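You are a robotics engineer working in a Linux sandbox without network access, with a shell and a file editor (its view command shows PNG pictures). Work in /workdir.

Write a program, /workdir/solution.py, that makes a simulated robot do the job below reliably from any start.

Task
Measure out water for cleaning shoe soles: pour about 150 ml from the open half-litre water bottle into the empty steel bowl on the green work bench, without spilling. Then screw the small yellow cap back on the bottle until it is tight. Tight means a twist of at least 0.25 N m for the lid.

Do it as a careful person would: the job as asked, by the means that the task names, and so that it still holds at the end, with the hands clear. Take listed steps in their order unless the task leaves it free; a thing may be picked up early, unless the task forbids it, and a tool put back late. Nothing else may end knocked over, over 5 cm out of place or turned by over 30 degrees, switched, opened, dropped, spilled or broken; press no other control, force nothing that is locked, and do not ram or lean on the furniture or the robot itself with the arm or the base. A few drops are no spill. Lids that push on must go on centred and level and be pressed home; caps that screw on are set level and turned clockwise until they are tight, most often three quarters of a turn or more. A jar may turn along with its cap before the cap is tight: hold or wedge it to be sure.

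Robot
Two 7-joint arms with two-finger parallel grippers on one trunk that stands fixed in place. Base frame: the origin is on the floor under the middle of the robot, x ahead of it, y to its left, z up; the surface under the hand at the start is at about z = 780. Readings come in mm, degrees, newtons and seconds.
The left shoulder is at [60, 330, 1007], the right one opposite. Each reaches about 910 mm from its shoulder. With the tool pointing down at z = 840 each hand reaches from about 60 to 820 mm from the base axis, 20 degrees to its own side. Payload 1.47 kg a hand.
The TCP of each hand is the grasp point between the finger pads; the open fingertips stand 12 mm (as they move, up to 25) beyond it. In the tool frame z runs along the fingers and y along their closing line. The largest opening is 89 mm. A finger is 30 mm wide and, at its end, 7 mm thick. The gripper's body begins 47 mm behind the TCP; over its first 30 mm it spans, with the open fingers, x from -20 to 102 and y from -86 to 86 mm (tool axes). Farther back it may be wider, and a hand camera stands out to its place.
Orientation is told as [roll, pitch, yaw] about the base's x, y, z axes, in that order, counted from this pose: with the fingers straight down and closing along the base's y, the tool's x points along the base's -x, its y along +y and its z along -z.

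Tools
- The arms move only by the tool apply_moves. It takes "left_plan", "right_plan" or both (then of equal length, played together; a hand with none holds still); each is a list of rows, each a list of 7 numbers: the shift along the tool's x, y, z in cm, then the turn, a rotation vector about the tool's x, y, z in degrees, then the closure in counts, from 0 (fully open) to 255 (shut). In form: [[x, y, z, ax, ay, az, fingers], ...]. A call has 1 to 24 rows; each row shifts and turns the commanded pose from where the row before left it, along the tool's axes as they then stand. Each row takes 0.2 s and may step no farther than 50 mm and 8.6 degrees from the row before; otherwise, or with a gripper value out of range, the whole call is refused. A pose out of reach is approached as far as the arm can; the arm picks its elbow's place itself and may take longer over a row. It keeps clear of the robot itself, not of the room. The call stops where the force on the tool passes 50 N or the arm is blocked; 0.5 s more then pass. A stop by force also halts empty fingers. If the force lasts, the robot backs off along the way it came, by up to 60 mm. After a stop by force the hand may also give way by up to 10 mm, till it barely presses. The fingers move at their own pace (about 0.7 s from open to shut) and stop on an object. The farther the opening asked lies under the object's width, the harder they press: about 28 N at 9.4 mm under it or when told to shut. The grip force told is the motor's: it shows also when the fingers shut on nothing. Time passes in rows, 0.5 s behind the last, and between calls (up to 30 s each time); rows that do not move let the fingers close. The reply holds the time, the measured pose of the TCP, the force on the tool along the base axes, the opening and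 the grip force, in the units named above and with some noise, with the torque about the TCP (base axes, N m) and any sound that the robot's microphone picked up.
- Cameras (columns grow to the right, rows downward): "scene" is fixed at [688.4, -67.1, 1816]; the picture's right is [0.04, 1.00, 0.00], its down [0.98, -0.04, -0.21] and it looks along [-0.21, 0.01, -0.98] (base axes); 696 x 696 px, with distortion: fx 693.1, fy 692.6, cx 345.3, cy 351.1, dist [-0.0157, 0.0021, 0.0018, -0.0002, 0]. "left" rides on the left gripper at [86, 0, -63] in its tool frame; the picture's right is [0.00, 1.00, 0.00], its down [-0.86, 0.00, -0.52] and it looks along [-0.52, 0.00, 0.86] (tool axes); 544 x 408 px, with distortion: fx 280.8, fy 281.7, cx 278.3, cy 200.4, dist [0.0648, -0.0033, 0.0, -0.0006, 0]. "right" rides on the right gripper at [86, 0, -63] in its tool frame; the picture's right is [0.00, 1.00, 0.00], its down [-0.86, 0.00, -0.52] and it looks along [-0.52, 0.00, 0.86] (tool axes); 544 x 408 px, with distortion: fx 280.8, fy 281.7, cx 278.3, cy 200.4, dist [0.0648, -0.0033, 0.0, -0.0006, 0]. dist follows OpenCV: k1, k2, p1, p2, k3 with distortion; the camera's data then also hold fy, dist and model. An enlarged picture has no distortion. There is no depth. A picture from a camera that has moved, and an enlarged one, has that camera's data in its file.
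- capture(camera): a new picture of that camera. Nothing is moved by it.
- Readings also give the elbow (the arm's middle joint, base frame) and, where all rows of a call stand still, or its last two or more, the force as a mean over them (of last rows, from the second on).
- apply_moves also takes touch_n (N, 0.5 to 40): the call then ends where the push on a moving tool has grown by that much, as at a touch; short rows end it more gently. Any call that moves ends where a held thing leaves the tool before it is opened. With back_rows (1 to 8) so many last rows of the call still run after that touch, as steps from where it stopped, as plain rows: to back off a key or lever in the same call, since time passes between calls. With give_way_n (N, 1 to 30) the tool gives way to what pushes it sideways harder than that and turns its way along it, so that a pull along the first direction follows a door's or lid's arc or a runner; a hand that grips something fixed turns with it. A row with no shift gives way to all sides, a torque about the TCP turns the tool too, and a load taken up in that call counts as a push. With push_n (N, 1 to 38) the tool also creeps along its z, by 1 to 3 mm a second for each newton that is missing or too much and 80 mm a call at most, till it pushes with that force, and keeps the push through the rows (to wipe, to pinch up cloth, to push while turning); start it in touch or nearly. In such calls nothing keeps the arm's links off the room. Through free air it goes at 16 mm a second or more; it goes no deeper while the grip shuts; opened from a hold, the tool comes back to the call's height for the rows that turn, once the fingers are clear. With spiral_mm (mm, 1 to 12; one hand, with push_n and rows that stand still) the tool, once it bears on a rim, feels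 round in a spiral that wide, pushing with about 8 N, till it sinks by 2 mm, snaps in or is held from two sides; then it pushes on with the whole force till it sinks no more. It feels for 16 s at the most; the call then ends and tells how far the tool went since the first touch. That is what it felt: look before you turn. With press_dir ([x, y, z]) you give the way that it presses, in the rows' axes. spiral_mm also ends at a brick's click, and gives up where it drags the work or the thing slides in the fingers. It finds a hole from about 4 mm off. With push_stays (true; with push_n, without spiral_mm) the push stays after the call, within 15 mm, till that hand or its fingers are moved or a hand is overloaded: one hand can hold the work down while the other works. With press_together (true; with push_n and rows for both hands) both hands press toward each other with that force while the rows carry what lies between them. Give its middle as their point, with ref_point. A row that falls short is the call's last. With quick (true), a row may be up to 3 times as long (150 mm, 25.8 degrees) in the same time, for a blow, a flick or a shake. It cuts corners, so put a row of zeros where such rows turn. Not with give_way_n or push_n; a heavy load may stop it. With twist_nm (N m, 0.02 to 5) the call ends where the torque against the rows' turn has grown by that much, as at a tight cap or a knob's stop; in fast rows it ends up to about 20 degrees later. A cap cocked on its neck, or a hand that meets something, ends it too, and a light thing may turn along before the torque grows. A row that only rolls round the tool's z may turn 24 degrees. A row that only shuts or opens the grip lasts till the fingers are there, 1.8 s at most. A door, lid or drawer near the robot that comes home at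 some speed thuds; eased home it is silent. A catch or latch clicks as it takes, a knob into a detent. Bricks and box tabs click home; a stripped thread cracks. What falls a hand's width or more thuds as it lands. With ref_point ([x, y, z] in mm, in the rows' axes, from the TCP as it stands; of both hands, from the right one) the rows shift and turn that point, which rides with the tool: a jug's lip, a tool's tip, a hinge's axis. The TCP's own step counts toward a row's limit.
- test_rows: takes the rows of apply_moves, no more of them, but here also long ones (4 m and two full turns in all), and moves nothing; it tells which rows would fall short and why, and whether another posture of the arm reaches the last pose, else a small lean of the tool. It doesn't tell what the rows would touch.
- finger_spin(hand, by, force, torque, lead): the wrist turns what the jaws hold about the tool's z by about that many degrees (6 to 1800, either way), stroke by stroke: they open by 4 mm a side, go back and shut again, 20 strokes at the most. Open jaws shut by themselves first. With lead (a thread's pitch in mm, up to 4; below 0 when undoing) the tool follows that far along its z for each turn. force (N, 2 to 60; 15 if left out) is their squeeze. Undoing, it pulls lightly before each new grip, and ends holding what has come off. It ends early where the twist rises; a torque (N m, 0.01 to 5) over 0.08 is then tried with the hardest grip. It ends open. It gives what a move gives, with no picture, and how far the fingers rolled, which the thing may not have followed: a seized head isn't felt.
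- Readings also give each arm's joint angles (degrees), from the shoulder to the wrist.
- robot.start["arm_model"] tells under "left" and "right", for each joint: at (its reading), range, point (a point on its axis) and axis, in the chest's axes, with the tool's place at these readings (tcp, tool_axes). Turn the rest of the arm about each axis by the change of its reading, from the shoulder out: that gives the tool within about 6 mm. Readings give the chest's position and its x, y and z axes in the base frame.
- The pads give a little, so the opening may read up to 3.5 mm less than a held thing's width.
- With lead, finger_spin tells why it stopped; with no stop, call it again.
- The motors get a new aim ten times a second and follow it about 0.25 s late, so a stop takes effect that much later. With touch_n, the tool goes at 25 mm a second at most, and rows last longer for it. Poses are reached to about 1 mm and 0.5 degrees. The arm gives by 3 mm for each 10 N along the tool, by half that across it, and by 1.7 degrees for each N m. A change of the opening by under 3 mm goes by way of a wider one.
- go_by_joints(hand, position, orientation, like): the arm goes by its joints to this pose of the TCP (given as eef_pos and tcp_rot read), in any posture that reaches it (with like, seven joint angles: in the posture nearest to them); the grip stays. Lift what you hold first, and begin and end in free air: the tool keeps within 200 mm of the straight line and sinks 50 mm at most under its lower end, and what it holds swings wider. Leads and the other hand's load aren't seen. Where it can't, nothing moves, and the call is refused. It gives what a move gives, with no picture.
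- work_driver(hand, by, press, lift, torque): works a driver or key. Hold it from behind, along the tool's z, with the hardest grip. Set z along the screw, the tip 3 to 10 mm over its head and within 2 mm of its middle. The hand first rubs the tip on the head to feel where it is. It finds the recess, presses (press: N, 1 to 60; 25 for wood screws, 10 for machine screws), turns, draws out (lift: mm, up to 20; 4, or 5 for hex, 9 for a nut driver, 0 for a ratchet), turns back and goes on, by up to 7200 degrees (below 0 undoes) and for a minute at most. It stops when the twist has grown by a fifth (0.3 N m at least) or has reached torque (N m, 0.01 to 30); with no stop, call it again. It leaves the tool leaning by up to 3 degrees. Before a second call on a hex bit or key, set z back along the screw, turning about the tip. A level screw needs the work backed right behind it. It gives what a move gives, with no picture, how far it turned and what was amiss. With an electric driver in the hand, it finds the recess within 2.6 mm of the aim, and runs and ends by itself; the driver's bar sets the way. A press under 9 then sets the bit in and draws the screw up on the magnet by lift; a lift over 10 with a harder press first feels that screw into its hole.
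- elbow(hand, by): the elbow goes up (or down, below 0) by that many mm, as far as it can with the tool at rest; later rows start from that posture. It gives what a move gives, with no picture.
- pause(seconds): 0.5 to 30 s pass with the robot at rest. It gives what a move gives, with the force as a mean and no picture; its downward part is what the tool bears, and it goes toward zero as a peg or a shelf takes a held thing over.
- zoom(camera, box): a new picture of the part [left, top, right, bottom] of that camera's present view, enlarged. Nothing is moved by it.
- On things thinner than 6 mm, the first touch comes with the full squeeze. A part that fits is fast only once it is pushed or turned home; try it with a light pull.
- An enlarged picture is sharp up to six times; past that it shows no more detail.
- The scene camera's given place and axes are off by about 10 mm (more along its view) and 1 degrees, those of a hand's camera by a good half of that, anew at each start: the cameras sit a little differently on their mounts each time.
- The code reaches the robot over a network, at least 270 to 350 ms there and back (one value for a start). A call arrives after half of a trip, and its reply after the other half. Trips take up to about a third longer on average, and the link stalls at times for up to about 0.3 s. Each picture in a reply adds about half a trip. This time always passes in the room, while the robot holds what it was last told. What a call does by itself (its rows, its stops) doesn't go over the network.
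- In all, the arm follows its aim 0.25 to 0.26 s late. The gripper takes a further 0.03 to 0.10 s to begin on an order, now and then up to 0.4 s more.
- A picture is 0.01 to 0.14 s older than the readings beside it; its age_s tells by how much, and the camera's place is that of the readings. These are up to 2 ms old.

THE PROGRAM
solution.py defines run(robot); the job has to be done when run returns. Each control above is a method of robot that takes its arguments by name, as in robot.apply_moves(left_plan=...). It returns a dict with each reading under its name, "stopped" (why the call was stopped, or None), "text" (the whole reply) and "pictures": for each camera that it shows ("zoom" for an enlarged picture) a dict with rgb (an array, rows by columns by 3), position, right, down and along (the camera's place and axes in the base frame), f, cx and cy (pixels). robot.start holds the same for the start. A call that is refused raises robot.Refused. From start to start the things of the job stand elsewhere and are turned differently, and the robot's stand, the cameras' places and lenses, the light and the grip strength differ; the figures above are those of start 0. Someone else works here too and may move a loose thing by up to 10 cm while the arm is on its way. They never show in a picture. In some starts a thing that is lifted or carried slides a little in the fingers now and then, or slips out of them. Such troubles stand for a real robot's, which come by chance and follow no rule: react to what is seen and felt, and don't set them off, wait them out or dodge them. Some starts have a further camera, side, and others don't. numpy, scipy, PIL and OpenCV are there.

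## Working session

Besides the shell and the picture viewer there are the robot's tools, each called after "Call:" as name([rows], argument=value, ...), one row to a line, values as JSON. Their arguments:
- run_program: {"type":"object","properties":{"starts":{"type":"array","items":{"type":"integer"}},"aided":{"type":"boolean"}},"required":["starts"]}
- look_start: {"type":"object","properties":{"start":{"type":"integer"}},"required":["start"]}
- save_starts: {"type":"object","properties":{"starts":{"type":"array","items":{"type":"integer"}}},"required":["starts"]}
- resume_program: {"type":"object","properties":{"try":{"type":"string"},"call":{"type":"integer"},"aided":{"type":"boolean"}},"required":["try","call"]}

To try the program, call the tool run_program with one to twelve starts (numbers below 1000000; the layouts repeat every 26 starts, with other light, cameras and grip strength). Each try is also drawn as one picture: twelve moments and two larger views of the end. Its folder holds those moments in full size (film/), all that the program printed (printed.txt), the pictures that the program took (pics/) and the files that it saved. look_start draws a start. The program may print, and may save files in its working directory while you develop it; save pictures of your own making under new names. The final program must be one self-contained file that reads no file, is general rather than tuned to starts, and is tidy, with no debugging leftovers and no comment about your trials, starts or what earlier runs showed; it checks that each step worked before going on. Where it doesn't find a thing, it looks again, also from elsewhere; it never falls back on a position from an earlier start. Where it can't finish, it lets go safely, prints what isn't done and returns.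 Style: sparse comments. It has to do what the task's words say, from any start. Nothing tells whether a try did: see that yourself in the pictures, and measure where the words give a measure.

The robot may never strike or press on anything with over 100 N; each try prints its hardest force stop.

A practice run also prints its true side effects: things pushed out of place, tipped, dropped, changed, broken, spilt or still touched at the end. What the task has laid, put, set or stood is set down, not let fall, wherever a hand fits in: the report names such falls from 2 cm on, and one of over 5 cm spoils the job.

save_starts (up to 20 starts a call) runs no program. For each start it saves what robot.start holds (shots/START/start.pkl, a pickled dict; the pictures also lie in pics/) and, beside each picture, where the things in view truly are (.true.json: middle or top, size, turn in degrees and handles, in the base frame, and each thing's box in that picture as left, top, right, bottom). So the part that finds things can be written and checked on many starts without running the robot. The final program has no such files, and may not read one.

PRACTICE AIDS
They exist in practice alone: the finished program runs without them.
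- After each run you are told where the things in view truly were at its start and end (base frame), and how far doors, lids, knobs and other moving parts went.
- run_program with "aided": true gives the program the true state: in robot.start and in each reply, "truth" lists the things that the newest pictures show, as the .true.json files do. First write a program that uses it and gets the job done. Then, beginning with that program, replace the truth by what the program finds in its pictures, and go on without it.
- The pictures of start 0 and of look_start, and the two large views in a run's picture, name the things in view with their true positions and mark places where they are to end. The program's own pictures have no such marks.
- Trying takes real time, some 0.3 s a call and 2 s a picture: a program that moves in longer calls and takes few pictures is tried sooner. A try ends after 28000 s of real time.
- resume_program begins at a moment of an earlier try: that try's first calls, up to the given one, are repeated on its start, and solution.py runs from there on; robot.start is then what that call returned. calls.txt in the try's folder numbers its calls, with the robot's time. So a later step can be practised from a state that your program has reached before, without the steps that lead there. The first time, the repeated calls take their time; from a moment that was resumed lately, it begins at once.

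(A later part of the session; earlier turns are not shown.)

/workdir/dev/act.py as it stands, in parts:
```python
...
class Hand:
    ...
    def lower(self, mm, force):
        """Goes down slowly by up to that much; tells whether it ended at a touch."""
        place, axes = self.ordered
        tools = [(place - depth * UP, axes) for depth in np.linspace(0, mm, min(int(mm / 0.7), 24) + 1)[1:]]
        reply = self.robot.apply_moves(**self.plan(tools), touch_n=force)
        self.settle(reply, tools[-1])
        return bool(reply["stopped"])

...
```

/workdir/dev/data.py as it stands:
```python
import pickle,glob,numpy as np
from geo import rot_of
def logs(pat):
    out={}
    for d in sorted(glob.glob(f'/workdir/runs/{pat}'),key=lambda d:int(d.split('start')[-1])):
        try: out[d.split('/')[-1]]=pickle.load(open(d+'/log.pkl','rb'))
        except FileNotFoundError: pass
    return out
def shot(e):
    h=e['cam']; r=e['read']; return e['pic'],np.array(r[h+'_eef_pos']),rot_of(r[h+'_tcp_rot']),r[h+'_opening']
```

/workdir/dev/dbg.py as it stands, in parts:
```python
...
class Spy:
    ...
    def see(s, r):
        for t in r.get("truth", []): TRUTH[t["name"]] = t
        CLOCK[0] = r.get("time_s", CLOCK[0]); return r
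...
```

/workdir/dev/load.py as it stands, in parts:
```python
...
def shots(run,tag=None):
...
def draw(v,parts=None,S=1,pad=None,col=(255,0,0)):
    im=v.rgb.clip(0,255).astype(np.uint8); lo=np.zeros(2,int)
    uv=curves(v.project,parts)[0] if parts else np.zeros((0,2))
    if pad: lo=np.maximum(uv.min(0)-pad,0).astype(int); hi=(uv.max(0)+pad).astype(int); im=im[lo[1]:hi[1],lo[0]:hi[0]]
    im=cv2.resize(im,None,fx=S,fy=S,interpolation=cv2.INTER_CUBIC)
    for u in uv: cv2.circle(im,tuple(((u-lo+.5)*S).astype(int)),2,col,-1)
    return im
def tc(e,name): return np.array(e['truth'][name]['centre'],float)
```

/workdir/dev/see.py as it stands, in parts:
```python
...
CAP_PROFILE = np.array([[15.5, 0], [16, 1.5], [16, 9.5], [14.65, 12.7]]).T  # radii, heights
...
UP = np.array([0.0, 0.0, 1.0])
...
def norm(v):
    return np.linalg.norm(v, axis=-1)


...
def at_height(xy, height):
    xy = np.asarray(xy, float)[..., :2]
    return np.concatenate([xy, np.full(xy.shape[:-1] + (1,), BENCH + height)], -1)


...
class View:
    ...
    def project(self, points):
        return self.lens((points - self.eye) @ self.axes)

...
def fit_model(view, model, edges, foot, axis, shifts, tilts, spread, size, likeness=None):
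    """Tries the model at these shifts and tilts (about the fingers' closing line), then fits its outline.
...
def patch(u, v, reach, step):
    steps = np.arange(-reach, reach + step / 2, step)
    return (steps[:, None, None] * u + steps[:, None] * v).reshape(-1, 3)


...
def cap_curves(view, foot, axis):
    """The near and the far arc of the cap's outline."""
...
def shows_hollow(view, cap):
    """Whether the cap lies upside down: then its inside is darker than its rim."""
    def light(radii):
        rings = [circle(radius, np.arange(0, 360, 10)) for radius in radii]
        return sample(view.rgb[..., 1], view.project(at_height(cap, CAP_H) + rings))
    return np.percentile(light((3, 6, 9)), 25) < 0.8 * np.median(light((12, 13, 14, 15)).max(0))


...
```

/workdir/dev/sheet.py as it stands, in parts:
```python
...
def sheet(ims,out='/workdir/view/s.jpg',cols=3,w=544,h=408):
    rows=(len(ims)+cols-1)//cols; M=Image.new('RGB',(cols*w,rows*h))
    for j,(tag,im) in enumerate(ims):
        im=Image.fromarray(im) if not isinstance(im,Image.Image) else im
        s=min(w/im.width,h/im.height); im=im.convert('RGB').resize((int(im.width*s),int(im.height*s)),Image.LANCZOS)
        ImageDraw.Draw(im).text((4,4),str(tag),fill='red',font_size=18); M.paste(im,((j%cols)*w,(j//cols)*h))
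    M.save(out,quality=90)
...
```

```bash
cd /workdir && sed -n 520,909p dev/act.py
```

```text
    def pouring_stance(self):
        """Where to hold the bottle's middle beside the bowl, the way to tip it and the hand's heading."""
        way = azimuth(self.bowl - self.left.shoulder)
        stances = []
        for tip in way + np.array([120, 110, 100, 90, 80, 65, 50]):
            for across in (90, 78, 65, 50):
                for short in (25, 5, 45):
                    place = self.bowl - (circle(np.sqrt(140 ** 2 - short ** 2), tip) + circle(short, tip - 90))[:2]
                    cost = abs(tip - min(way + 105, 95)) + 2 * (90 - across) + abs(short - 25)
                    stances.append((place, tip, tip - across, cost))
        places, tips, headings, costs = (np.array(column) for column in zip(*stances))
        lifts = np.maximum(*(self.lift_needed(places - circle(back, tips)[:, :2], headings) for back in (0, 50)))
        costs += 3 * lifts + 30 * ramp(look_up(self.bench.margin, places), 50, 20)
        for i in np.argsort(costs):
            stance = at_height(places[i], GRASP_H + CLEARANCE + lifts[i]), tips[i], headings[i]
            if self.can_pour(*stance):
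                note("stance", *stance, costs[i], costs.min())  # dbg
                return stance
        raise Trouble("the bowl is out of reach")

    def bowl_stays(self):
        view = self.watch(self.bowl, self.station_near(self.bowl))
        seen = locate([view], bowl_curves, pale_edges, self.bowl, 24, 0.6)
        note("bowl", err(seen, "steel water bowl"), err(self.bowl, "steel water bowl"))  # dbg
        return seen is not None and norm(seen - self.bowl) < 14

    def weigh_bottle(self, seconds):
        """The weight of the upright bottle, taken again if it has slid down meanwhile."""
        hand = self.left
        for _ in range(3):
            height = hand.pose()[0][2]
            weight = hand.weigh(seconds)
            self.see_bottle(hand)
            if hand.pose()[0][2] > height - 5:
                note("weight", weight)  # dbg
                return weight
            self.lift(hand, height)
        raise Setback("the bottle keeps sliding down")

    def pour_from(self, middle, tip, heading):
        """Tips the bottle step by step, weighing what has left it, as long as the bowl and the hold stay good."""
        hand = self.left
        surplus = (self.full_weight - FLOW_WEIGHT) / N_PER_ML
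        dry_tilt = FLOW_TILT + (self.poured - surplus) / ML_PER_DEGREE - 8
        for tilt in (dry_tilt / 2, dry_tilt):
            self.move_bottle(hand, middle, self.tipped(tip, heading, tilt))
        for _ in range(8):
            missing = WANTED_ML - self.poured
            if missing < 7 or not self.firm or not self.bowl_stays():
                break
            tilt = FLOW_TILT + (self.poured + (1.0 if missing < 25 else 0.65) * missing - surplus) / ML_PER_DEGREE
            hand.go(middle, self.tipped(tip, heading, min(tilt, 95)), degrees=0.9)
            hand.weigh(4)
            weighed = (self.full_weight - hand.weigh(10)) / N_PER_ML
            self.see_bottle(hand)
            by_tilt = ML_PER_DEGREE * (tilt_of(hand.pose()[1]) - FLOW_TILT)
            surplus += 0.7 * (weighed - by_tilt - surplus)
            self.poured = max(self.poured, by_tilt + surplus)
            note("pour", tilt, by_tilt, weighed, self.poured)  # dbg
        self.set_upright(hand)

    def set_upright(self, hand):
        middle, axes = hand.pose()
        tilt, hinge = tilt_of(axes), np.cross(UP, axes[:, 2])
        if tilt > 15:
            hand.go(middle, turn(-15 * hinge / norm(hinge)) @ axes, degrees=2.5)
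            self.move_bottle(hand, middle, turn(-tilt * hinge / norm(hinge)) @ axes)

    def pour(self):
        hand = self.left
        for _ in range(10):
            try:
                if not hand.width:
                    self.retake_bottle()
                self.set_upright(hand)
                middle, tip, heading = stance = self.pouring_stance()
                if not self.carry(hand, middle[:2], heading, self.bowl_stays):
                    self.bowl = self.search(find_bowl, "bowl", self.bowl)
                    continue
                if not self.firm or not self.can_pour(*stance):
                    self.stand_bottle(hand, self.free_spot(hand, 0))
                    self.grip_anew(hand)
                    continue
                if SKIP_POUR: self.move_bottle(hand, middle, self.tipped(tip, heading, 60)); self.bowl_stays(); self.set_upright(hand); return  # dbg
                if self.full_weight is None:
                    self.full_weight = self.weigh_bottle(20)
                    if self.full_weight < 2.5:
                        raise Trouble("the bottle holds too little water")
                self.pour_from(*stance)
                if self.poured > WANTED_ML - 7:
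                    self.poured = (self.full_weight - self.weigh_bottle(15)) / N_PER_ML
                    if self.poured > WANTED_ML - 18:
                        print(f"Poured {self.poured:.0f} ml by weight.")
                        return
            except Setback as setback:
                print(f"Trying again: {setback}.")
        raise Trouble("the water can't be measured out")

    # Taking the cap

    def point_down(self):
        if self.watching:
            self.right.try_go(self.right.pose((LOOKOUT, self.right.measured[1]))[0])
        self.right.by_joints([500, -400, 1130], aim(-9, 90, 180), [-9, -5, 0, 96, 0, 89, 0])
        self.watching = False

    def raise_right(self, height=OVER_BOTTLE):
        place = self.right.pose()[0]
        if place[2] < BENCH + height - 5:
            self.right.try_go(at_height(place, height), mm=25)

    def crowded(self, bottle):
        """Whether the left hand, holding the bottle there, is in the right one's way to the cap."""
        left = circle(1, self.heading_at(self.left, bottle))[..., :2]
        way = self.cap - self.right.shoulder
        right = [self.cap - back * way / norm(way) for back in np.linspace(0, max(100, norm(way) - 620), 3)]
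        return np.min([norm(bottle - back * left - point) for back in range(0, 301, 75) for point in right], 0) < 215

    @staticmethod
    def cap_grasp(foot, heading, lean):
        """The tool pose that takes a level cap with the fingertips just above its lower edge."""
        axes = aim(heading, 90 - lean, 180)
        place = foot - axes @ [-lean / 4, 0, FINGER_REACH]
        place[2] = foot[2] + 2.5 + FINGER_REACH * np.cos(np.radians(lean)) + 15 * np.sin(np.radians(abs(lean)))
        return place, axes

    def clash(self, tools):
        """How deep the hand would reach into other things at each of these tool poses."""
        tops = np.maximum(self.heights(12), BOTTLE_H * (norm(GRID - self.bottle) < BOTTLE_R + 25))
        points = np.array([place + HAND_OUTLINE @ axes.T for place, axes in tools])
        return np.maximum((look_up(tops, points) * (norm(points[..., :2] - self.cap) > 30) + BENCH - points[..., 2]).max(1), 0)

    def way_to_cap(self):
        """Heading and lean of the best grasp that the right hand can reach."""
        hand = self.right
        way = azimuth(self.cap - hand.shoulder)
        ways = np.array([(yaw, lean) for yaw in (0, 40, -41, 80, -81) for lean in (0, 6, 12, 18, 24, 30, 45, 60)])
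        tools = [self.cap_grasp(at_height(self.cap, 0), way + yaw, lean) for yaw, lean in ways]
        clashes = self.clash(tools)
        cramped = ramp(norm(np.array([place - 270 * axes[:, 2] for place, axes in tools])[:, :2] - hand.shoulder), 340, 240)
        for i in np.argsort(abs(ways - [0, FLIPPING_LEAN * self.upturned]) @ [0.2, 1] + 5 * clashes + 40 * cramped):
            place, axes = tools[i][0] + circle(8, way), tools[i][1]
            if clashes[i] < CLUTTER_H and hand.reaches((place + OVER_BOTTLE * UP, axes), (place, axes)):
                return way + ways[i, 0], ways[i, 1]
        raise Trouble("the cap is out of reach")

    def take_cap(self, heading, lean):
        """Goes down on the cap, looking on the way, and grips it; False if it doesn't lie as expected."""
        hand, expected = self.right, (self.cap, self.upturned)
        hand.closure = AJAR
        for height in (OVER_BOTTLE, 110, 35, 0):
            place, axes = self.cap_grasp(at_height(self.cap, 0), heading, lean)
            hand.go(place + height * UP, axes, mm=min(40, 8 + height / 3))
            if height == OVER_BOTTLE:
                continue
            view = hand.look()
            seen = find_cap([view], norm(GRID - self.cap) < 130)
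            note("cap", height, heading, lean, err(seen, "lid"), seen is not None and shows_hollow(view, seen), truth("lid"))  # dbg
            if seen is None:
                return False
            shift, self.cap = norm(seen - self.cap), seen
            if height == 110:
                self.upturned = shows_hollow(view, seen)
            if norm(seen - expected[0]) > 25 or self.upturned != expected[1]:
                return False
        if shift > 1.2:
            hand.go(*self.cap_grasp(at_height(self.cap, 0), heading, lean), mm=5)
        return self.grip_cap(at_height(self.cap, 0), heading)

    def grip_cap(self, place, heading):
        hand = self.right
        hand.grip(SHUT)
        if abs(hand.opening - 2 * CAP_R + 1) > 3:
            hand.grip(AJAR)
            return False
        hand.hold(hand.opening, (place, yawed(heading)))
        hand.go(place + 15 * UP, mm=8)
        return True

    def bring_cap_in(self, yaws, leans):
        """Takes the held cap over a roomy place near the arm, where the hand can lean so; gives its heading there."""
        hand = self.right
        if self.watching:
            self.point_down()
        self.raise_right()
        reach = norm(GRID - hand.shoulder)
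        cost = 0.2 * norm(GRID - self.cap) + 300 * ramp(reach, 600, 760) + 1e3 * (reach < 470)
        cost += 300 * ramp(self.bench.margin, 110, 40) + 300 * ramp(norm(GRID - self.bottle), 300, 120)
        cost += 100 * (self.heights(130) > 0) + 1e3 * (self.heights(50) > 0)
        for _ in range(4):
            spot = cheapest(cost)
            for heading in azimuth(spot - hand.shoulder) + yaws:
                tools = [self.cap_grasp(at_height(spot, 0), heading, lean) for lean in leans]
                over = at_height(spot, OVER_BOTTLE), yawed(heading)
                if not self.clash(tools).any() and hand.reaches(over, *map(hand.pose, tools)):
                    hand.go(*over, mm=25)
                    self.cap = spot
                    return heading
            cost += 1e3 * (norm(GRID - spot) < 80)
        raise Trouble("there is no room for the cap")

    def lay_cap(self, height, axes=None):
        """Sets the cap down by touch, from a little over this height, and loosens the fingers."""
        hand = self.right
        hand.go(at_height(self.cap, height + 25), axes, mm=25, degrees=5)
        hand.go(at_height(self.cap, height + 6), mm=8)
        hand.lower(12, 2.5)
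        hand.grip(ROUND_CAP)

    def put_cap_down(self):
        self.bring_cap_in(np.array([0, -40, 40]), [tilt_of(self.right.load[1].T @ FINGERS_DOWN)])
        self.lay_cap(0)
        self.raise_right()

    def flip_cap(self):
        """Stands the held, upturned cap on its side, grips it anew and lays it over on its open end."""
        hand = self.right
        heading = self.bring_cap_in(np.array([90, 60, -90, -60, 30, 0]), [FLIPPING_LEAN, 15, FLIPPING_LEAN - 90])
        place, axes = hand.pose()
        hand.hold(hand.width, (place + CAP_H / 2 * UP, axes))
        hand.go(at_height(self.cap, CAP_R + 25), mm=25)
        self.lay_cap(CAP_R, yawed(heading) @ turn([0, 90, 0]))
        note("on side", hand.measured[0], hand.look() and truth("lid"))  # dbg
        middle, axes = at_height(self.cap, CAP_R), aim(heading, 45, 180)
        hand.go(middle - axes @ [1, 0, FINGER_REACH - 3.5], axes, mm=8, degrees=5)
        note("swung", hand.measured[0], hand.look() and truth("lid"))  # dbg
        if self.grip_cap(middle, heading):
            self.lay_cap(10, yawed(heading) @ turn([0, 75, 0]))
            self.upturned = False
        note("flipped", hand.measured[0], hand.look() and truth("lid"))  # dbg
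        self.raise_right()

    def get_cap(self):
        """Picks the cap up, ready for the neck; or, where it lies upturned or far off, first puts that right."""
        self.point_down()
        heading, lean = self.way_to_cap()
        astray = self.upturned or lean > SEATING_LEAN
        if astray:
            self.leave_bottle(self.left)
        if not self.take_cap(heading, lean):
            return False
        if self.upturned and lean == FLIPPING_LEAN:
            self.flip_cap()
        elif astray:
            self.put_cap_down()
        return not astray

    # Capping

    def see_cap(self, height):
        """Measures how the cap sits in the fingers, and gives the enlarged view of it and the neck below."""
        view, steps = self.right.look_at_fingertips(height / 2), np.linspace(-9, 9, 29)
        seen = self.right.see_load(view, cap_curves, yellow_edges, 0, steps, steps, np.arange(-24, 25, 3), 0.15)
        note("see_cap", seen, np.array(self.right.slide()), err3(self.right.pose()[0] + 6.5 * UP, "lid"))  # dbg
        return view

    def seat_cap(self):
        """Sets the held cap level on the neck; tells whether it went down over the lip."""
        hand, neck = self.right, self.bottle
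        heading = azimuth(neck - hand.shoulder)
        for height, aside in ((24, 10), (6, 0)):
            hand.go(at_height(neck - circle(aside, heading)[:2], BOTTLE_H + height), yawed(heading), mm=25)
            seen = locate([self.see_cap(height)], collar_curves, yellow_edges, neck, 6 + aside / 2, 0.5)
            note("neck", err(seen, "water bottle"), self.bottle - neck)  # dbg
            neck = neck if seen is None else seen
        neck = neck + (SEAT_ERROR.pop(0) if SEAT_ERROR else 0)  # dbg
        hand.go(at_height(neck, BOTTLE_H + 3), yawed(heading), mm=4, degrees=2)
        touched = hand.lower(15, 3.0)
        note("seat", touched, self.cap_depth(), truth("lid"))  # dbg
        if touched and self.cap_depth() < SEATED - 2:
            hand.feel_in(6, 4)
            note("spiral", self.cap_depth(), truth("lid"), truth("water bottle"), extra(hand.reply))  # dbg
        return touched and abs(self.cap_depth() - SEATED) < 2.5

    def cap_depth(self):
        return BENCH + BOTTLE_H - self.right.pose()[0][2]

    def cap_gap(self, neck):
        """How far the cap on the neck is seen to be from its screwed-down place, or None."""
        view = self.right.look_at_fingertips()
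        view.clear[:] = 1
        collar, top = (locate([view], model, yellow_edges, neck, 6, 0.5) for model in (collar_rim_curves, cap_top_curves))
        note("gap", None if collar is None or top is None else norm(top - collar), truth("lid"))  # dbg
        return None if collar is None or top is None else norm(top - collar)

    def tighten(self):
        """Screws the seated cap down; tells whether it held the twist twice running and is seen to be down."""
        hand = self.right
        neck = hand.pose()[0][:2]
        heading = azimuth(neck - hand.shoulder)
        hand.grip(ROUND_CAP)
        rolled, held = 0.0, 0
        for _ in range(4):
            foot = at_height(neck, BOTTLE_H - SEATED - min(rolled / 120, SCREWED))
            hand.go(*self.cap_grasp(foot, heading, 0), mm=5)
            turned, twist = hand.spin(450 if held == 0 else 60, torque=TWIST_NM)
            note("spin", turned, twist, truth("lid"), truth("water bottle"))  # dbg
            rolled += turned
            held = 0 if twist < TIGHT_NM else 1 if twist == TWIST_NM and turned > 25 else held + 1
            if held == 2 or rolled > 700:
                break
        gap = self.cap_gap(neck)
        return held == 2 and (rolled > 180 if gap is None else gap < 1.9)

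    def undo_cap(self):
        hand = self.right
        hand.spin(-720)
        if abs(hand.opening - 2 * CAP_R) > 5:
            raise Trouble("the cap is stuck askew")
        place, axes = hand.measured
        hand.closure = SHUT
        hand.hold(hand.opening, (place - (FINGER_REACH + 2.5) * UP, yawed(azimuth(axes[:, 0]))))

    def cap_bottle(self):
        near, far = CAPPING_REACH
        reach = norm(GRID - self.right.shoulder)
        awkward = (reach < near) | (reach > far)
        strain = 40 * ramp(reach, far - 60, far)
        for _ in range(10):
            try:
                if not self.right.width:
                    self.cap = self.search(find_cap, "cap", self.cap)
                if not self.left.width:
                    self.retake_bottle()
                if not self.right.width:
                    if self.off_bench(self.left) or self.crowded(self.bottle):
                        spot = self.free_spot(self.left, strain + 400 * awkward + 1e4 * self.crowded(GRID))
                        self.stand_bottle(self.left, spot)
                        self.grip_anew(self.left)
                    if not self.get_cap():
                        self.raise_right()
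                        continue
                    self.raise_right()
                    EXPERIMENT(self)  # dbg
                if self.watching:
                    self.point_down()
                if look_up(awkward, self.bottle):
                    spot = self.free_spot(self.left, strain + 1e4 * awkward)
                    self.right.go(at_height(spot - circle(45, azimuth(spot - self.right.shoulder))[:2], BOTTLE_H + 85))
                    self.stand_bottle(self.left, spot)
                    self.grip_anew(self.left)
                if self.seat_cap():
                    if self.tighten():
                        print("The cap is screwed down tight.")
                        return
                    self.undo_cap()
            except Setback as setback:
                print(f"Trying again: {setback}.")
            self.raise_right()
        raise Trouble("the cap won't go on")

    # The whole job

    def clear_right(self):
        if (self.right.width or 0) > 3 * CAP_R:
            self.leave_bottle(self.right)
        self.raise_right(BOTTLE_H + 85)
        if not self.right.width:
            self.point_down()

    def clear_left(self):
        self.leave_bottle(self.left)
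        if self.right.width:
            self.put_cap_down()

    def let_go(self):
        for step in (self.clear_right, self.clear_left):
            try:
                step()
            except (Trouble, self.robot.Refused) as trouble:
                print(f"While letting go: {trouble}.")

    def run(self):
        self.survey()
        self.take_bottle(self.left)
        self.pour()
        self.to_do.pop(0)
        self.cap_bottle()
        self.to_do.pop(0)


def run(robot):
    job = Job(robot)
    try:
        job.run()
    except (Trouble, robot.Refused) as trouble:
        print(f"Not done: {' and '.join(job.to_do)}, because {trouble}.")
    finally:
        job.let_go()
```

```bash
cd /workdir && cat dev/dbg.py dev/build.sh dev/ed.py dev/load.py dev/sheet.py dev/sum.py dev/t_cap.py; ls runs | tail -30
```

```text
# ---- debugging harness (not in the final build)
import pickle, traceback
np.set_printoptions(precision=1, suppress=True, linewidth=200)
TRUTH, SHOTS, CLOCK = {}, [], [0]
def note(*a):
    a = [round(float(x), 2) if isinstance(x, (float, np.floating)) else x for x in a]
    with open("dbg.txt", "a") as f: print(f"{CLOCK[0]:.0f}", *a, DBG if DBG else "", file=f)
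    DBG.clear()
def truth(name):
    t = TRUTH.get(name); return t and (t["centre"], t.get("foot_top_z"), t["yaw"], t["tilt"])
def err(xy, name):
    if xy is None or name not in TRUTH: return xy
    return xy[:2] - TRUTH[name]["centre"][:2]
def err3(p, name): return p - TRUTH[name]["centre"] if name in TRUTH else p
def extra(r): return {k[:40]: (v[:110] if isinstance(v, str) else v) for k, v in r.items() if not any(k.endswith(x) for x in ('eef_pos','tcp_rot','wrist_force','wrist_torque','opening','finger_force','angles','elbow','position','axes','truth','text','pictures','time_s','tilt')) and v is not None and 'allow' not in k and 'mean' not in k and not k.startswith('stopped ')}
def keep(hand, picture):
    import inspect
    tag = inspect.stack()[2].function
    e = dict(tag=tag, cam=hand.name, pic=picture, truth=dict(TRUTH), mount=vars(hand.mount).copy(), opening=hand.opening, load=hand.load, width=hand.width, t=CLOCK[0], q=hand.reply[hand.name + "_joint angles"])
    with open("shots.pkl", "ab") as f: pickle.dump(e, f)
    return View(picture, hand.mount, hand.opening)
SEAT_ERROR = []
def EXPERIMENT(job): pass
def draw_map(job, view):
    im = np.nan_to_num(sample(view.rgb, view.project(at_height(GRID, 0)))).clip(0, 255); B = job.bench
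    im[B.clutter] = im[B.clutter] * .4 + [150, 0, 0]; im[(B.margin > 0) & (B.margin < 5)] = [0, 255, 255]
    for p, rr in ((job.bottle, 32), (job.bowl, 86), (job.cap, 16)): im[abs(norm(GRID - p) - rr) < 2.5] = [0, 0, 255]
    cv2.imwrite(f"map_{CLOCK[0]:03.0f}.png", im.astype(np.uint8)[::-1, ::-1, ::-1])
class Spy:
    def __init__(s, r): s.r = r; s.start = r.start; s.Refused = r.Refused; s.see(r.start)
    def see(s, r):
        for t in r.get("truth", []): TRUTH[t["name"]] = t
        CLOCK[0] = r.get("time_s", CLOCK[0]); return r
    def __getattr__(s, n):
        def call(**k):
            r = s.see(getattr(s.r, n)(**k))
            with open("trace.txt", "a") as f:
                if "left_eef_pos" in r:
                    print(f"{CLOCK[0]:.0f}", n[:5], "".join(a[0] for a in k if a.endswith("plan")), *[x for h in ("left", "right") for x in (h[0].upper(), np.round(r[h + "_eef_pos"]).astype(int), np.array(r[h + "_wrist_force"]), r[h + "_opening"])],
                          {a: b for a, b in r.items() if "sound" in a or "heard" in a or "micro" in a} or "", file=f)
                elif r.get("truth"): print(f"{CLOCK[0]:.0f}", "    ", [(t["name"][-6:], t["centre"], t["tilt"]) for t in r["truth"] if t["name"] in ("water bottle", "lid")], file=f)
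            return r
        return call
_run = run
def run(robot):
    try: _run(Spy(robot))
    except Exception:
        note(traceback.format_exc()); print(traceback.format_exc()[-400:])
def FLIP_TEST():
    global shows_hollow
    real, flip, done = shows_hollow, Job.flip_cap, []
    shows_hollow = lambda v, c: real(v, c) or not done
    Job.flip_cap = lambda self: (flip(self), done.append(1))
    Job.pour = lambda self: None
def GRIP_TEST(cases):
    def run(self):
        hand = self.right; self.point_down(); hand.closure = AJAR
        hand.go([620, -230, 1050]); hand.look()
        for lean, fwd, low in cases:
            cap = np.array(truth("lid")[0][:2]); way = azimuth(cap - hand.shoulder)
            place, axes = self.cap_grasp(at_height(cap, 0), way, lean); place = place + circle(fwd, way) - low * UP
            hand.closure = AJAR
            hand.go(place + 60 * UP, axes); hand.go(place, axes, mm=8); hand.grip(SHUT); out = [hand.opening, hand.reply["right_wrist_force"][2]]
            for h in (0, 15, 60, 20, 60, 20, 60, 5):
                hand.go(place + h * UP, axes, mm=25); hand.look_at_fingertips(); t = truth("lid")
                out.append((np.round((np.array(t[0]) - hand.measured[0]) @ hand.measured[1]).astype(int)[[0, 2]].tolist(), t[3], hand.opening))
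                if hand.opening < 25: break
            note(lean, fwd, low, *out)
            hand.grip(AJAR); hand.go(place + 60 * UP, axes); hand.look()
    Job.run = run; Job.let_go = lambda s: None
#!/bin/bash
# build.sh final | build.sh dbg [python lines...]
cd /workdir
if [ "$1" = final ]; then
  cat dev/see.py dev/act.py | grep -v '# dbg$' | python3 -c "import sys,re; print(re.sub(r'\n{4,}','\n\n\n',sys.stdin.read()).rstrip())" > solution.py
else
  shift; cat dev/see.py dev/act.py dev/dbg.py > solution.py; echo "SKIP_POUR = False" >> solution.py
  for l in "$@"; do echo "$l" >> solution.py; done
fi
python3 -m pyflakes solution.py 2>/dev/null || python3 -m py_compile solution.py
import re
def sub(path, old, new):
    s=open(path).read(); assert s.count(old)==1,(s.count(old),old); open(path,'w').write(s.replace(old,new))
def block(path, start, end, new):
    s=open(path).read(); assert s.count(start)==1,(s.count(start),start); i=s.index(start); j=s.index(end,i+1) if end else len(s); open(path,'w').write(s[:i]+new+s[j:])
SEE,ACT,DBG='/workdir/dev/see.py','/workdir/dev/act.py','/workdir/dev/dbg.py'
import sys,os,pickle; sys.path.insert(0,'/workdir/dev')
from data import *; from layouts import LAY
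import see; from see import *
np.set_printoptions(precision=2,suppress=True,linewidth=200)
def load8(fresh=False):
    L=logs('008_*'); out={}
    f='/tmp/mounts8.pkl'; M=pickle.load(open(f,'rb')) if os.path.exists(f) and not fresh else {}
    for k,l in L.items():
        n=int(k.split('start')[1]); V={}
        for cam in('left','right'):
            es=[e for e in l if e['cam']==cam]
            if (n,cam) not in M:
                c=[e for e in es if e['tag'] in('start','s1')]
                M[n,cam]=calibrate([e['pic'] for e in c],[shot(e)[1] for e in c],88.7)
            for e in es: V[e['tag'],cam]=View(e['pic'],M[n,cam][0],88.7)
        out[n]=V
    pickle.dump(M,open(f,'wb'))
    return out,M
import glob
def shots(run,tag=None):
    out=[]
    for d in sorted(glob.glob(f'/workdir/runs/{run}')):
        if not os.path.exists(d+'/shots.pkl'): continue
        with open(d+'/shots.pkl','rb') as f:
            while True:
                try: e=pickle.load(f)
                except EOFError: break
                if tag and e['tag'] not in tag.split(): continue
                m=Mount(); m.__dict__.update(e['mount']); e['v']=View(e['pic'],m,e['opening']); e['run']=d.split('/')[-1]; out.append(e)
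    return out
def draw(v,parts=None,S=1,pad=None,col=(255,0,0)):
    im=v.rgb.clip(0,255).astype(np.uint8); lo=np.zeros(2,int)
    uv=curves(v.project,parts)[0] if parts else np.zeros((0,2))
    if pad: lo=np.maximum(uv.min(0)-pad,0).astype(int); hi=(uv.max(0)+pad).astype(int); im=im[lo[1]:hi[1],lo[0]:hi[0]]
    im=cv2.resize(im,None,fx=S,fy=S,interpolation=cv2.INTER_CUBIC)
    for u in uv: cv2.circle(im,tuple(((u-lo+.5)*S).astype(int)),2,col,-1)
    return im
def tc(e,name): return np.array(e['truth'][name]['centre'],float)
import sys,pickle,glob
from PIL import Image, ImageDraw
def sheet(ims,out='/workdir/view/s.jpg',cols=3,w=544,h=408):
    rows=(len(ims)+cols-1)//cols; M=Image.new('RGB',(cols*w,rows*h))
    for j,(tag,im) in enumerate(ims):
        im=Image.fromarray(im) if not isinstance(im,Image.Image) else im
        s=min(w/im.width,h/im.height); im=im.convert('RGB').resize((int(im.width*s),int(im.height*s)),Image.LANCZOS)
        ImageDraw.Draw(im).text((4,4),str(tag),fill='red',font_size=18); M.paste(im,((j%cols)*w,(j//cols)*h))
    M.save(out,quality=90)
if __name__=='__main__':
    d=glob.glob(f'/workdir/runs/{sys.argv[1]}*')[0]; L=pickle.load(open(d+'/log.pkl','rb'))
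    idx=[int(a) for a in sys.argv[2:]] or range(len(L))
    sheet([(f"{i} {L[i]['cam']} {L[i]['tag']}",L[i]['pic']['rgb']) for i in idx])
import sys,glob,re,os
import numpy as np
for d in sorted(glob.glob('/workdir/runs/'+sys.argv[1]),key=lambda d:(d.split('/')[-1][:3],int(d.split('start')[1]))):
    L=open(d+'/dbg.txt').read().splitlines(); out=[]; last=0; n=int(d.split('start')[1])
    for l in L:
        w=l.split()
        if len(w)<2: continue
        k=w[1]; nums=[float(x) for x in re.findall(r'-?\d+\.?\d*',l[len(w[0])+len(k)+1:])]
        if k=='mount' and nums[-1]<.8: out.append(f'cal{nums[-1]}')
        elif k=='carry': out.append(f'c{nums[5]:.0f}')
        elif k=='stance': out.append(f'st(h{nums[2]-780:.0f},x{nums[3]-nums[4]:.0f})')
        elif k=='see_bottle':
            s=np.array(nums[:4])
            if np.linalg.norm(s-last)>7 and np.linalg.norm(s)>7: out.append(f'slid{s[0]:.0f},{s[2]:.0f},{s[3]:.0f}@{w[0]}')
            if w[2]=='False': out.append('loose')
            if np.linalg.norm(nums[4:7])>6 and np.linalg.norm(nums[4:7])<200: out.append(f'ERR{np.linalg.norm(nums[4:7]):.0f}@{w[0]}')
            last=s
        elif k in('close_in','cap','bowl','neck','survey') and 'None' in l: out.append(f'{k}None@{w[0]}')
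        elif k=='see_cap' and w[2]=='False': out.append('capunseen')
        elif k=='set_down' and abs(nums[0])>3: out.append(f'down{nums[0]}')
        elif k in('seat','spiral'): out.append(f'{k}{nums[0]:.1f}')
        elif k=='spin': out.append(f'spin{nums[0]:.0f}/{nums[1]}')
        elif k=='gap': out.append('gap'+w[2])
        elif k=='pour': out.append(f'p{nums[3]:.0f}')
        elif k=='weight': out.append(f'w{nums[0]}')
        elif k=='flipped': out.append('flip')
        elif k=='search' and w[2]!='cap': out.append('find'+w[2])
        elif k=='off' and not re.search('twist at the wrist|it sank',l): out.append(f'OFF{w[2][0]}@{w[0]}')
        elif k.startswith('Traceback'): out.append('CRASH')
    for l in open(d+'/trace.txt'):
        m=re.findall(r'\[([^\]]*)\]',l)
        if ' L ' in l:
            f=[np.array(m[i].split(),float) for i in(1,3)]
            if max(np.linalg.norm(x[:2]) for x in f)>3.5 or max(abs(x[2]) for x in f)>9: out.append(f'F@{l.split()[0]}')
            if '{' in l: out.append(l[l.index('{'):].strip()[:60]+'@'+l.split()[0])
    print(n,f'L{n%26}',*out)
import sys; sys.path.insert(0,'/workdir/dev')
from load import *
S=shots('01[0-9]_*','take_cap'); G=shots('01[3-9]_*','cap_gap')
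for prof in ([[15.5,0],[15.5,0.1],[14.65,12.7]],[[15.5,0],[15.8,10],[14.65,12.7]],[[15.5,0],[16,10],[14.65,12.7]],[[15.6,0],[15.9,9],[14.65,12.7]],[[15.5,0],[16,1.5],[16,9.5],[14.65,12.7]]):
    see.CAP_PROFILE=np.array(prof).T; R={}
    for e in S:
        v=e['v']; t=e['truth']['lid']; p=np.array(t['centre'][:2],float)
        f,_,s=fit_model(v,cap_curves,yellow_edges,at_height(p,0),UP,patch(*np.eye(3)[:2],12,.5),[0],(10,10,.2,.01),.25)
        steep=v.tool[2,2]>-.7; h=v.tool[:2,0]/np.linalg.norm(v.tool[:2,0])
        R.setdefault('up' if t['tilt']>90 else 'steep' if steep else round((v.tcp[2]-807)/35),[]).append([s,(f[:2]-p)@h])
    print(prof)
    for k in R: a=np.array(R[k]); print('  ',k,len(a),'share',a[:,0].min().round(2),a[:,0].mean().round(2),'err',a[:,1].mean().round(2),a[:,1].std().round(2),end=';')
    g=[]
    for e in G:
        v=e['v']; v.clear[:]=1; n=tc(e,'lid')[:2]; c,t=(locate([v],m,yellow_edges,n,6,.5) for m in (collar_rim_curves,cap_top_curves)); g.append(np.nan if c is None or t is None else np.linalg.norm(c-t))
    print('\n  ',np.round(g,1))
013_start50
013_start51
013_start52
014_start52
015_start52
016_start52
016_start53
016_start54
016_start55
016_start56
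016_start57
016_start58
016_start59
016_start60
016_start61
016_start62
016_start63
017_start52
017_start53
017_start57
017_start58
017_start59
017_start62
018_start52
018_start57
018_start63
019_start52
019_start57
019_start63
020_start57
```

```bash
cd /workdir
cat > /tmp/t_up.py <<'E'
import sys; sys.path.insert(0,'/workdir/dev')
from load import *
S=[e for e in shots('0[12][0-9]_*','take_cap watch flip_cap') if 'lid' in e['truth'] and e['truth']['lid']['tilt']>150]
print(len(S))
base=see.CAP_PROFILE.copy()
for prof in (base.T,[[14.65,0.3],[16,3.5],[16,11.5],[15.5,13]],[[14.65,0],[16,2],[16,12],[15.8,13]],[[15,0],[16,1.5],[16,12],[15.5,12.7]]):
    see.CAP_PROFILE=np.array(prof).T; print(np.array(prof).tolist())
    for e in S:
        v=e['v']; t=e['truth']['lid']; p=np.array(t['centre'][:2],float)
        uv=v.project(at_height(p,6))
        if not(0<uv[0]<544 and 0<uv[1]<408): continue
        f,_,s=fit_model(v,cap_curves,yellow_edges,at_height(p,0),UP,patch(*np.eye(3)[:2],12,.5),[0],(10,10,.2,.01),.25)
        print('  ',e['run'],e['tag'],round(e['t']),'dist',round(np.linalg.norm(v.eye-f)),'lean',round(np.degrees(np.arccos(-v.tool[2,2]))),'share',round(s,2),'err',f[:2]-p, shows_hollow(v,f[:2]))
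E
python3 /tmp/t_up.py; cat runs/020_start57/dbg.txt | cut -c1-260; cat runs/019_start52/dbg.txt | cut -c1-200 | tail -32
```

```text
71
[[15.5, 0.0], [16.0, 1.5], [16.0, 9.5], [14.65, 12.7]]
   016_start57 watch 90 dist 647 lean 35 share 1.0 err [1.51 2.47] True
28 off right [  1.3   0.9 -40.6] {'stopped': 'stopped in row 1 (right hand): the held thing left the tool; the commanded pose is now the measured one'} 
29 60 0 0 31.3 -0.9 ([-11, 22], 0, 31.3) ([-12, 22], 0, 31.3) ([-14, 24], 0, 31.3) ([-14, 23], 0, 31.3) ([-13, 24], 1, 31.3) ([-28, 30], 1, 31.3) ([-64, 54], 0, 0.1) 
47 off right [ 0.5 -0.2 -0.1] {'stopped': 'stopped in row 3 (right hand): the held thing left the tool; the commanded pose is now the measured one'} 
48 60 4 0 31.1 -0.1 ([-12, 18], 0, 31.1) ([-13, 18], 0, 31.1) ([-12, 18], 0, 31.1) ([-15, 57], 0, 0.1) 
73 60 4 1.5 31.7 -0.1 ([-12, 19], 0, 31.7) ([-12, 18], 0, 31.7) ([-12, 19], 0, 31.7) ([-13, 18], 0, 31.7) ([-12, 18], 0, 31.7) ([-11, 19], 0, 31.7) ([-12, 19], 0, 31.7) ([-12, 18], 0, 31.7) 
98 60 8 1.5 31.2 0.2 ([-14, 14], 0, 31.2) ([-14, 14], 0, 31.2) ([-15, 15], 0, 31.2) ([-14, 14], 0, 31.2) ([-14, 15], 0, 31.2) ([-14, 15], 0, 31.2) ([-14, 15], 0, 31.2) ([-14, 15], 0, 31.2) 
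117 52 2 1.5 31.6 0.2 ([-10, 20], 0, 31.6) ([-10, 21], 0, 31.6) ([-11, 20], 0, 31.6) ([-10, 20], 0, 31.6) ([-56, 63], 0, 24.3) 
142 45 0 0 31.3 -0.7 ([-11, 23], 0, 31.3) ([-11, 23], 0, 31.3) ([-10, 23], 0, 31.3) ([-11, 23], 0, 31.3) ([-11, 24], 0, 31.3) ([-11, 23], 0, 31.3) ([-11, 24], 0, 31.3) ([-10, 24], 0, 31.3) 
169 0 0 0 31.7 0.1 ([1, 20], 0, 31.7) ([1, 20], 0, 31.7) ([0, 21], 0, 31.7) ([0, 21], 0, 31.7) ([0, 21], 0, 31.7) ([0, 21], 0, 31.7) ([1, 21], 0, 31.7) ([0, 21], 0, 31.7) 
321 close_in 110 [-2.4  0.7] [0.81]
323 close_in 55 [-1.   0.5] [0.86]
326 close_in 2 [-0.9  0.5] [0.8]
347 cap 110 -37.48 60 None False ([530.0, -299.0, 786.0], [780.0, 793.0], 112.0, 180) [0.55]
358 search cap [ 535.  -300.9] [ 5.  -1.9] [1.0]
367 search bottle [543.7   1.2] [-2.3  1.2] [0.83]
371 close_in 200 [-3.4  0.8] [0.69]
373 close_in 110 [-2.1  0.8] [0.79]
375 close_in 55 [-0.7  0.6] [0.86]
378 close_in 2 [-0.4  0.6] [0.8]
399 cap 110 -37.49 60 None False ([530.0, -299.0, 786.0], [780.0, 793.0], 112.0, 180) [0.57]
410 search cap [ 534.1 -300.7] [ 4.1 -1.7] [1.0]
420 search bottle [544.    1.3] [-2.   1.3] [0.84]
424 close_in 200 [-2.7  1. ] [0.72]
426 close_in 110 [-1.7  0.8] [0.88]
428 close_in 55 [-0.4  0.5] [0.86]
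431 close_in 2 [-0.4  0.8] [0.84]
452 cap 110 -37.47 60 None False ([530.0, -299.0, 786.0], [780.0, 793.0], 112.0, 180) [0.52]
463 search cap [ 535. -301.] [ 5. -2.] [1.0]
472 search bottle [544.6   1.3] [-2.4  1.3] [0.8]
476 close_in 200 [-2.5  0.7] [0.72]
478 close_in 110 [-2.2  0.9] [0.82]
480 close_in 55 [-0.9  0.7] [0.86]
483 close_in 2 [-0.9  0.9] [0.88]
504 cap 110 -37.51 60 None False ([530.0, -299.0, 786.0], [780.0, 793.0], 112.0, 180) [0.57]
515 search cap [ 534.5 -301.3] [ 4.5 -2.3] [1.0]
525 search bottle [544.6   1. ] [-2.4  1. ] [0.81]
529 close_in 200 [-2.6  0.4] [0.72]
531 close_in 110 [-1.4  0.5] [0.99]
533 close_in 55 [-0.8  0.3] [0.86]
536 close_in 2 [-0.9  0.6] [0.84]
556 cap 110 -37.53 60 None False ([530.0, -299.0, 786.0], [780.0, 793.0], 112.0, 180) [0.55]/tmp/t_up.py:13: RuntimeWarning: invalid value encountered in arccos
  print('  ',e['run'],e['tag'],round(e['t']),'dist',round(np.linalg.norm(v.eye-f)),'lean',round(np.degrees(np.arccos(-v.tool[2,2]))),'share',round(s,2),'err',f[:2]-p, shows_hollow(v,f[:2]))
Traceback (most recent call last):
  File "/tmp/t_up.py", line 13, in <module>
    print('  ',e['run'],e['tag'],round(e['t']),'dist',round(np.linalg.norm(v.eye-f)),'lean',round(np.degrees(np.arccos(-v.tool[2,2]))),'share',round(s,2),'err',f[:2]-p, shows_hollow(v,f[:2]))
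                                                                                            ~~~~~^^^^^^^^^^^^^^^^^^^^^^^^^^^^^^^^^^^^^
ValueError: cannot convert float NaN to integer
```

```bash
cd /workdir && cat > dev/t_up.py <<'E'
import sys; sys.path.insert(0,'/workdir/dev')
from load import *
S=[e for e in shots('0[12][0-9]_*','take_cap flip_cap') if 'lid' in e['truth'] and e['truth']['lid']['tilt']>150]
print(len(S))
base=see.CAP_PROFILE.copy()
for prof in (base.T,[[14.65,0.3],[16,3.5],[16,11.5],[15.5,13]],[[14.65,0],[16,2],[16,12],[15.8,13]],[[15,0],[16,1.5],[16,12],[15.5,12.7]]):
    see.CAP_PROFILE=np.array(prof).T; print(np.array(prof).tolist()); R={}
    for e in S:
        v=e['v']; t=e['truth']['lid']; p=np.array(t['centre'][:2],float)
        uv=v.project(at_height(p,6))
        if not(0<uv[0]<544 and 0<uv[1]<408): continue
        f,_,s=fit_model(v,cap_curves,yellow_edges,at_height(p,0),UP,patch(*np.eye(3)[:2],12,.5),[0],(10,10,.2,.01),.25)
        R.setdefault((e['run'],e['tag'],int(np.linalg.norm(v.eye-f)//20*20),round(np.degrees(np.arccos(np.clip(-v.tool[2,2],-1,1)))/5)*5),[]).append([s,*(f[:2]-p),shows_hollow(v,f[:2])])
    for k in R: a=np.array(R[k]); print('  ',k,len(a),a[:,0].min().round(2),a.mean(0))
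E
python3 dev/t_up.py
```

```text
26
[[15.5, 0.0], [16.0, 1.5], [16.0, 9.5], [14.65, 12.7]]
   ('016_start57', 'take_cap', 220, 0) 1 0.98 [ 0.98 -0.31  0.02  1.  ]
   ('016_start57', 'take_cap', 140, 0) 1 0.91 [ 0.91 -2.   -0.54  1.  ]
   ('016_start57', 'take_cap', 120, 0) 1 0.86 [ 0.86 -1.88 -0.29  1.  ]
   ('019_start52', 'flip_cap', 120, 30) 1 0.8 [ 0.8  -0.49  0.28  1.  ]
   ('019_start52', 'take_cap', 200, 0) 1 0.98 [ 0.98 -0.13 -0.03  1.  ]
   ('019_start52', 'take_cap', 240, 60) 7 0.52 [ 0.56  0.3  -0.48  1.  ]
   ('019_start57', 'take_cap', 240, 60) 6 0.52 [ 0.54 -0.16 -0.09  1.  ]
   ('019_start63', 'take_cap', 220, 60) 8 0.45 [0.48 0.31 0.19 1.  ]
[[14.65, 0.3], [16.0, 3.5], [16.0, 11.5], [15.5, 13.0]]
   ('016_start57', 'take_cap', 220, 0) 1 1.0 [1.   0.44 0.39 1.  ]
   ('016_start57', 'take_cap', 140, 0) 1 0.95 [ 0.95 -0.92 -0.24  1.  ]
   ('016_start57', 'take_cap', 120, 0) 1 0.98 [ 0.98 -0.77  0.06  1.  ]
   ('019_start52', 'flip_cap', 120, 30) 1 0.84 [ 0.84 -0.83  1.87  1.  ]
   ('019_start52', 'take_cap', 200, 0) 1 1.0 [ 1.    0.79 -0.41  1.  ]
   ('019_start52', 'take_cap', 240, 60) 7 0.57 [ 0.59  0.39 -0.2   1.  ]
   ('019_start57', 'take_cap', 240, 60) 6 0.55 [ 0.58 -0.19 -0.03  1.  ]
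   ('019_start63', 'take_cap', 220, 60) 8 0.48 [0.51 0.34 0.24 1.  ]
[[14.65, 0.0], [16.0, 2.0], [16.0, 12.0], [15.8, 13.0]]
   ('016_start57', 'take_cap', 220, 0) 1 0.95 [0.95 0.33 0.43 1.  ]
   ('016_start57', 'take_cap', 140, 0) 1 1.0 [ 1.   -0.69 -0.2   1.  ]
   ('016_start57', 'take_cap', 120, 0) 1 1.0 [ 1.   -0.67  0.03  1.  ]
   ('019_start52', 'flip_cap', 120, 30) 1 0.74 [ 0.74 -1.31  0.84  1.  ]
   ('019_start52', 'take_cap', 200, 0) 1 0.82 [0.82 0.01 0.06 1.  ]
   ('019_start52', 'take_cap', 240, 60) 7 0.57 [ 0.62  0.44 -0.21  1.  ]
   ('019_start57', 'take_cap', 240, 60) 6 0.59 [ 0.6  -0.15 -0.12  1.  ]
   ('019_start63', 'take_cap', 220, 60) 8 0.48 [0.51 0.3  0.36 1.  ]
[[15.0, 0.0], [16.0, 1.5], [16.0, 12.0], [15.5, 12.7]]
   ('016_start57', 'take_cap', 220, 0) 1 1.0 [1.   0.02 0.34 1.  ]
   ('016_start57', 'take_cap', 140, 0) 1 1.0 [ 1.   -1.22 -0.44  1.  ]
   ('016_start57', 'take_cap', 120, 0) 1 1.0 [ 1.   -1.22 -0.19  1.  ]
   ('019_start52', 'flip_cap', 120, 30) 1 0.74 [ 0.74 -0.39  1.21  1.  ]
   ('019_start52', 'take_cap', 200, 0) 1 0.93 [ 0.93 -0.18 -0.    1.  ]
   ('019_start52', 'take_cap', 240, 60) 7 0.55 [ 0.6   0.53 -0.13  1.  ]
   ('019_start57', 'take_cap', 240, 60) 6 0.57 [ 0.59 -0.13  0.01  1.  ]
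   ('019_start63', 'take_cap', 220, 60) 8 0.48 [0.51 0.31 0.34 1.  ]
```

```bash
cd /workdir && cat > /tmp/v.py <<'E'
import sys; sys.path.insert(0,'/workdir/dev')
from load import *; from sheet import sheet
ims=[]
see.CAP_PROFILE=np.array([[14.65,0.3],[16,3.5],[16,11.5],[15.5,13]]).T
for r in ('019_start52','019_start57','019_start63'):
    e=[e for e in shots(r,'take_cap') if e['truth']['lid']['tilt']>150 and e['v'].tool[2,2]>-.7][-1]
    v=e['v']; p=tc(e,'lid')[:2]
    f,_,s=fit_model(v,cap_curves,yellow_edges,at_height(p,0),UP,patch(*np.eye(3)[:2],12,.5),[0],(10,10,.2,.01),.25)
    ims.append((r,draw(v,cap_curves(v,f,UP),S=8,pad=15)))
    im=draw(v); im[~np.isfinite(v.clear)]//=2; ims.append((r,im))
sheet(ims[0::2]+ims[1::2],cols=3,w=450,h=340)
E
python3 /tmp/v.py
```

```text
(no output)
```

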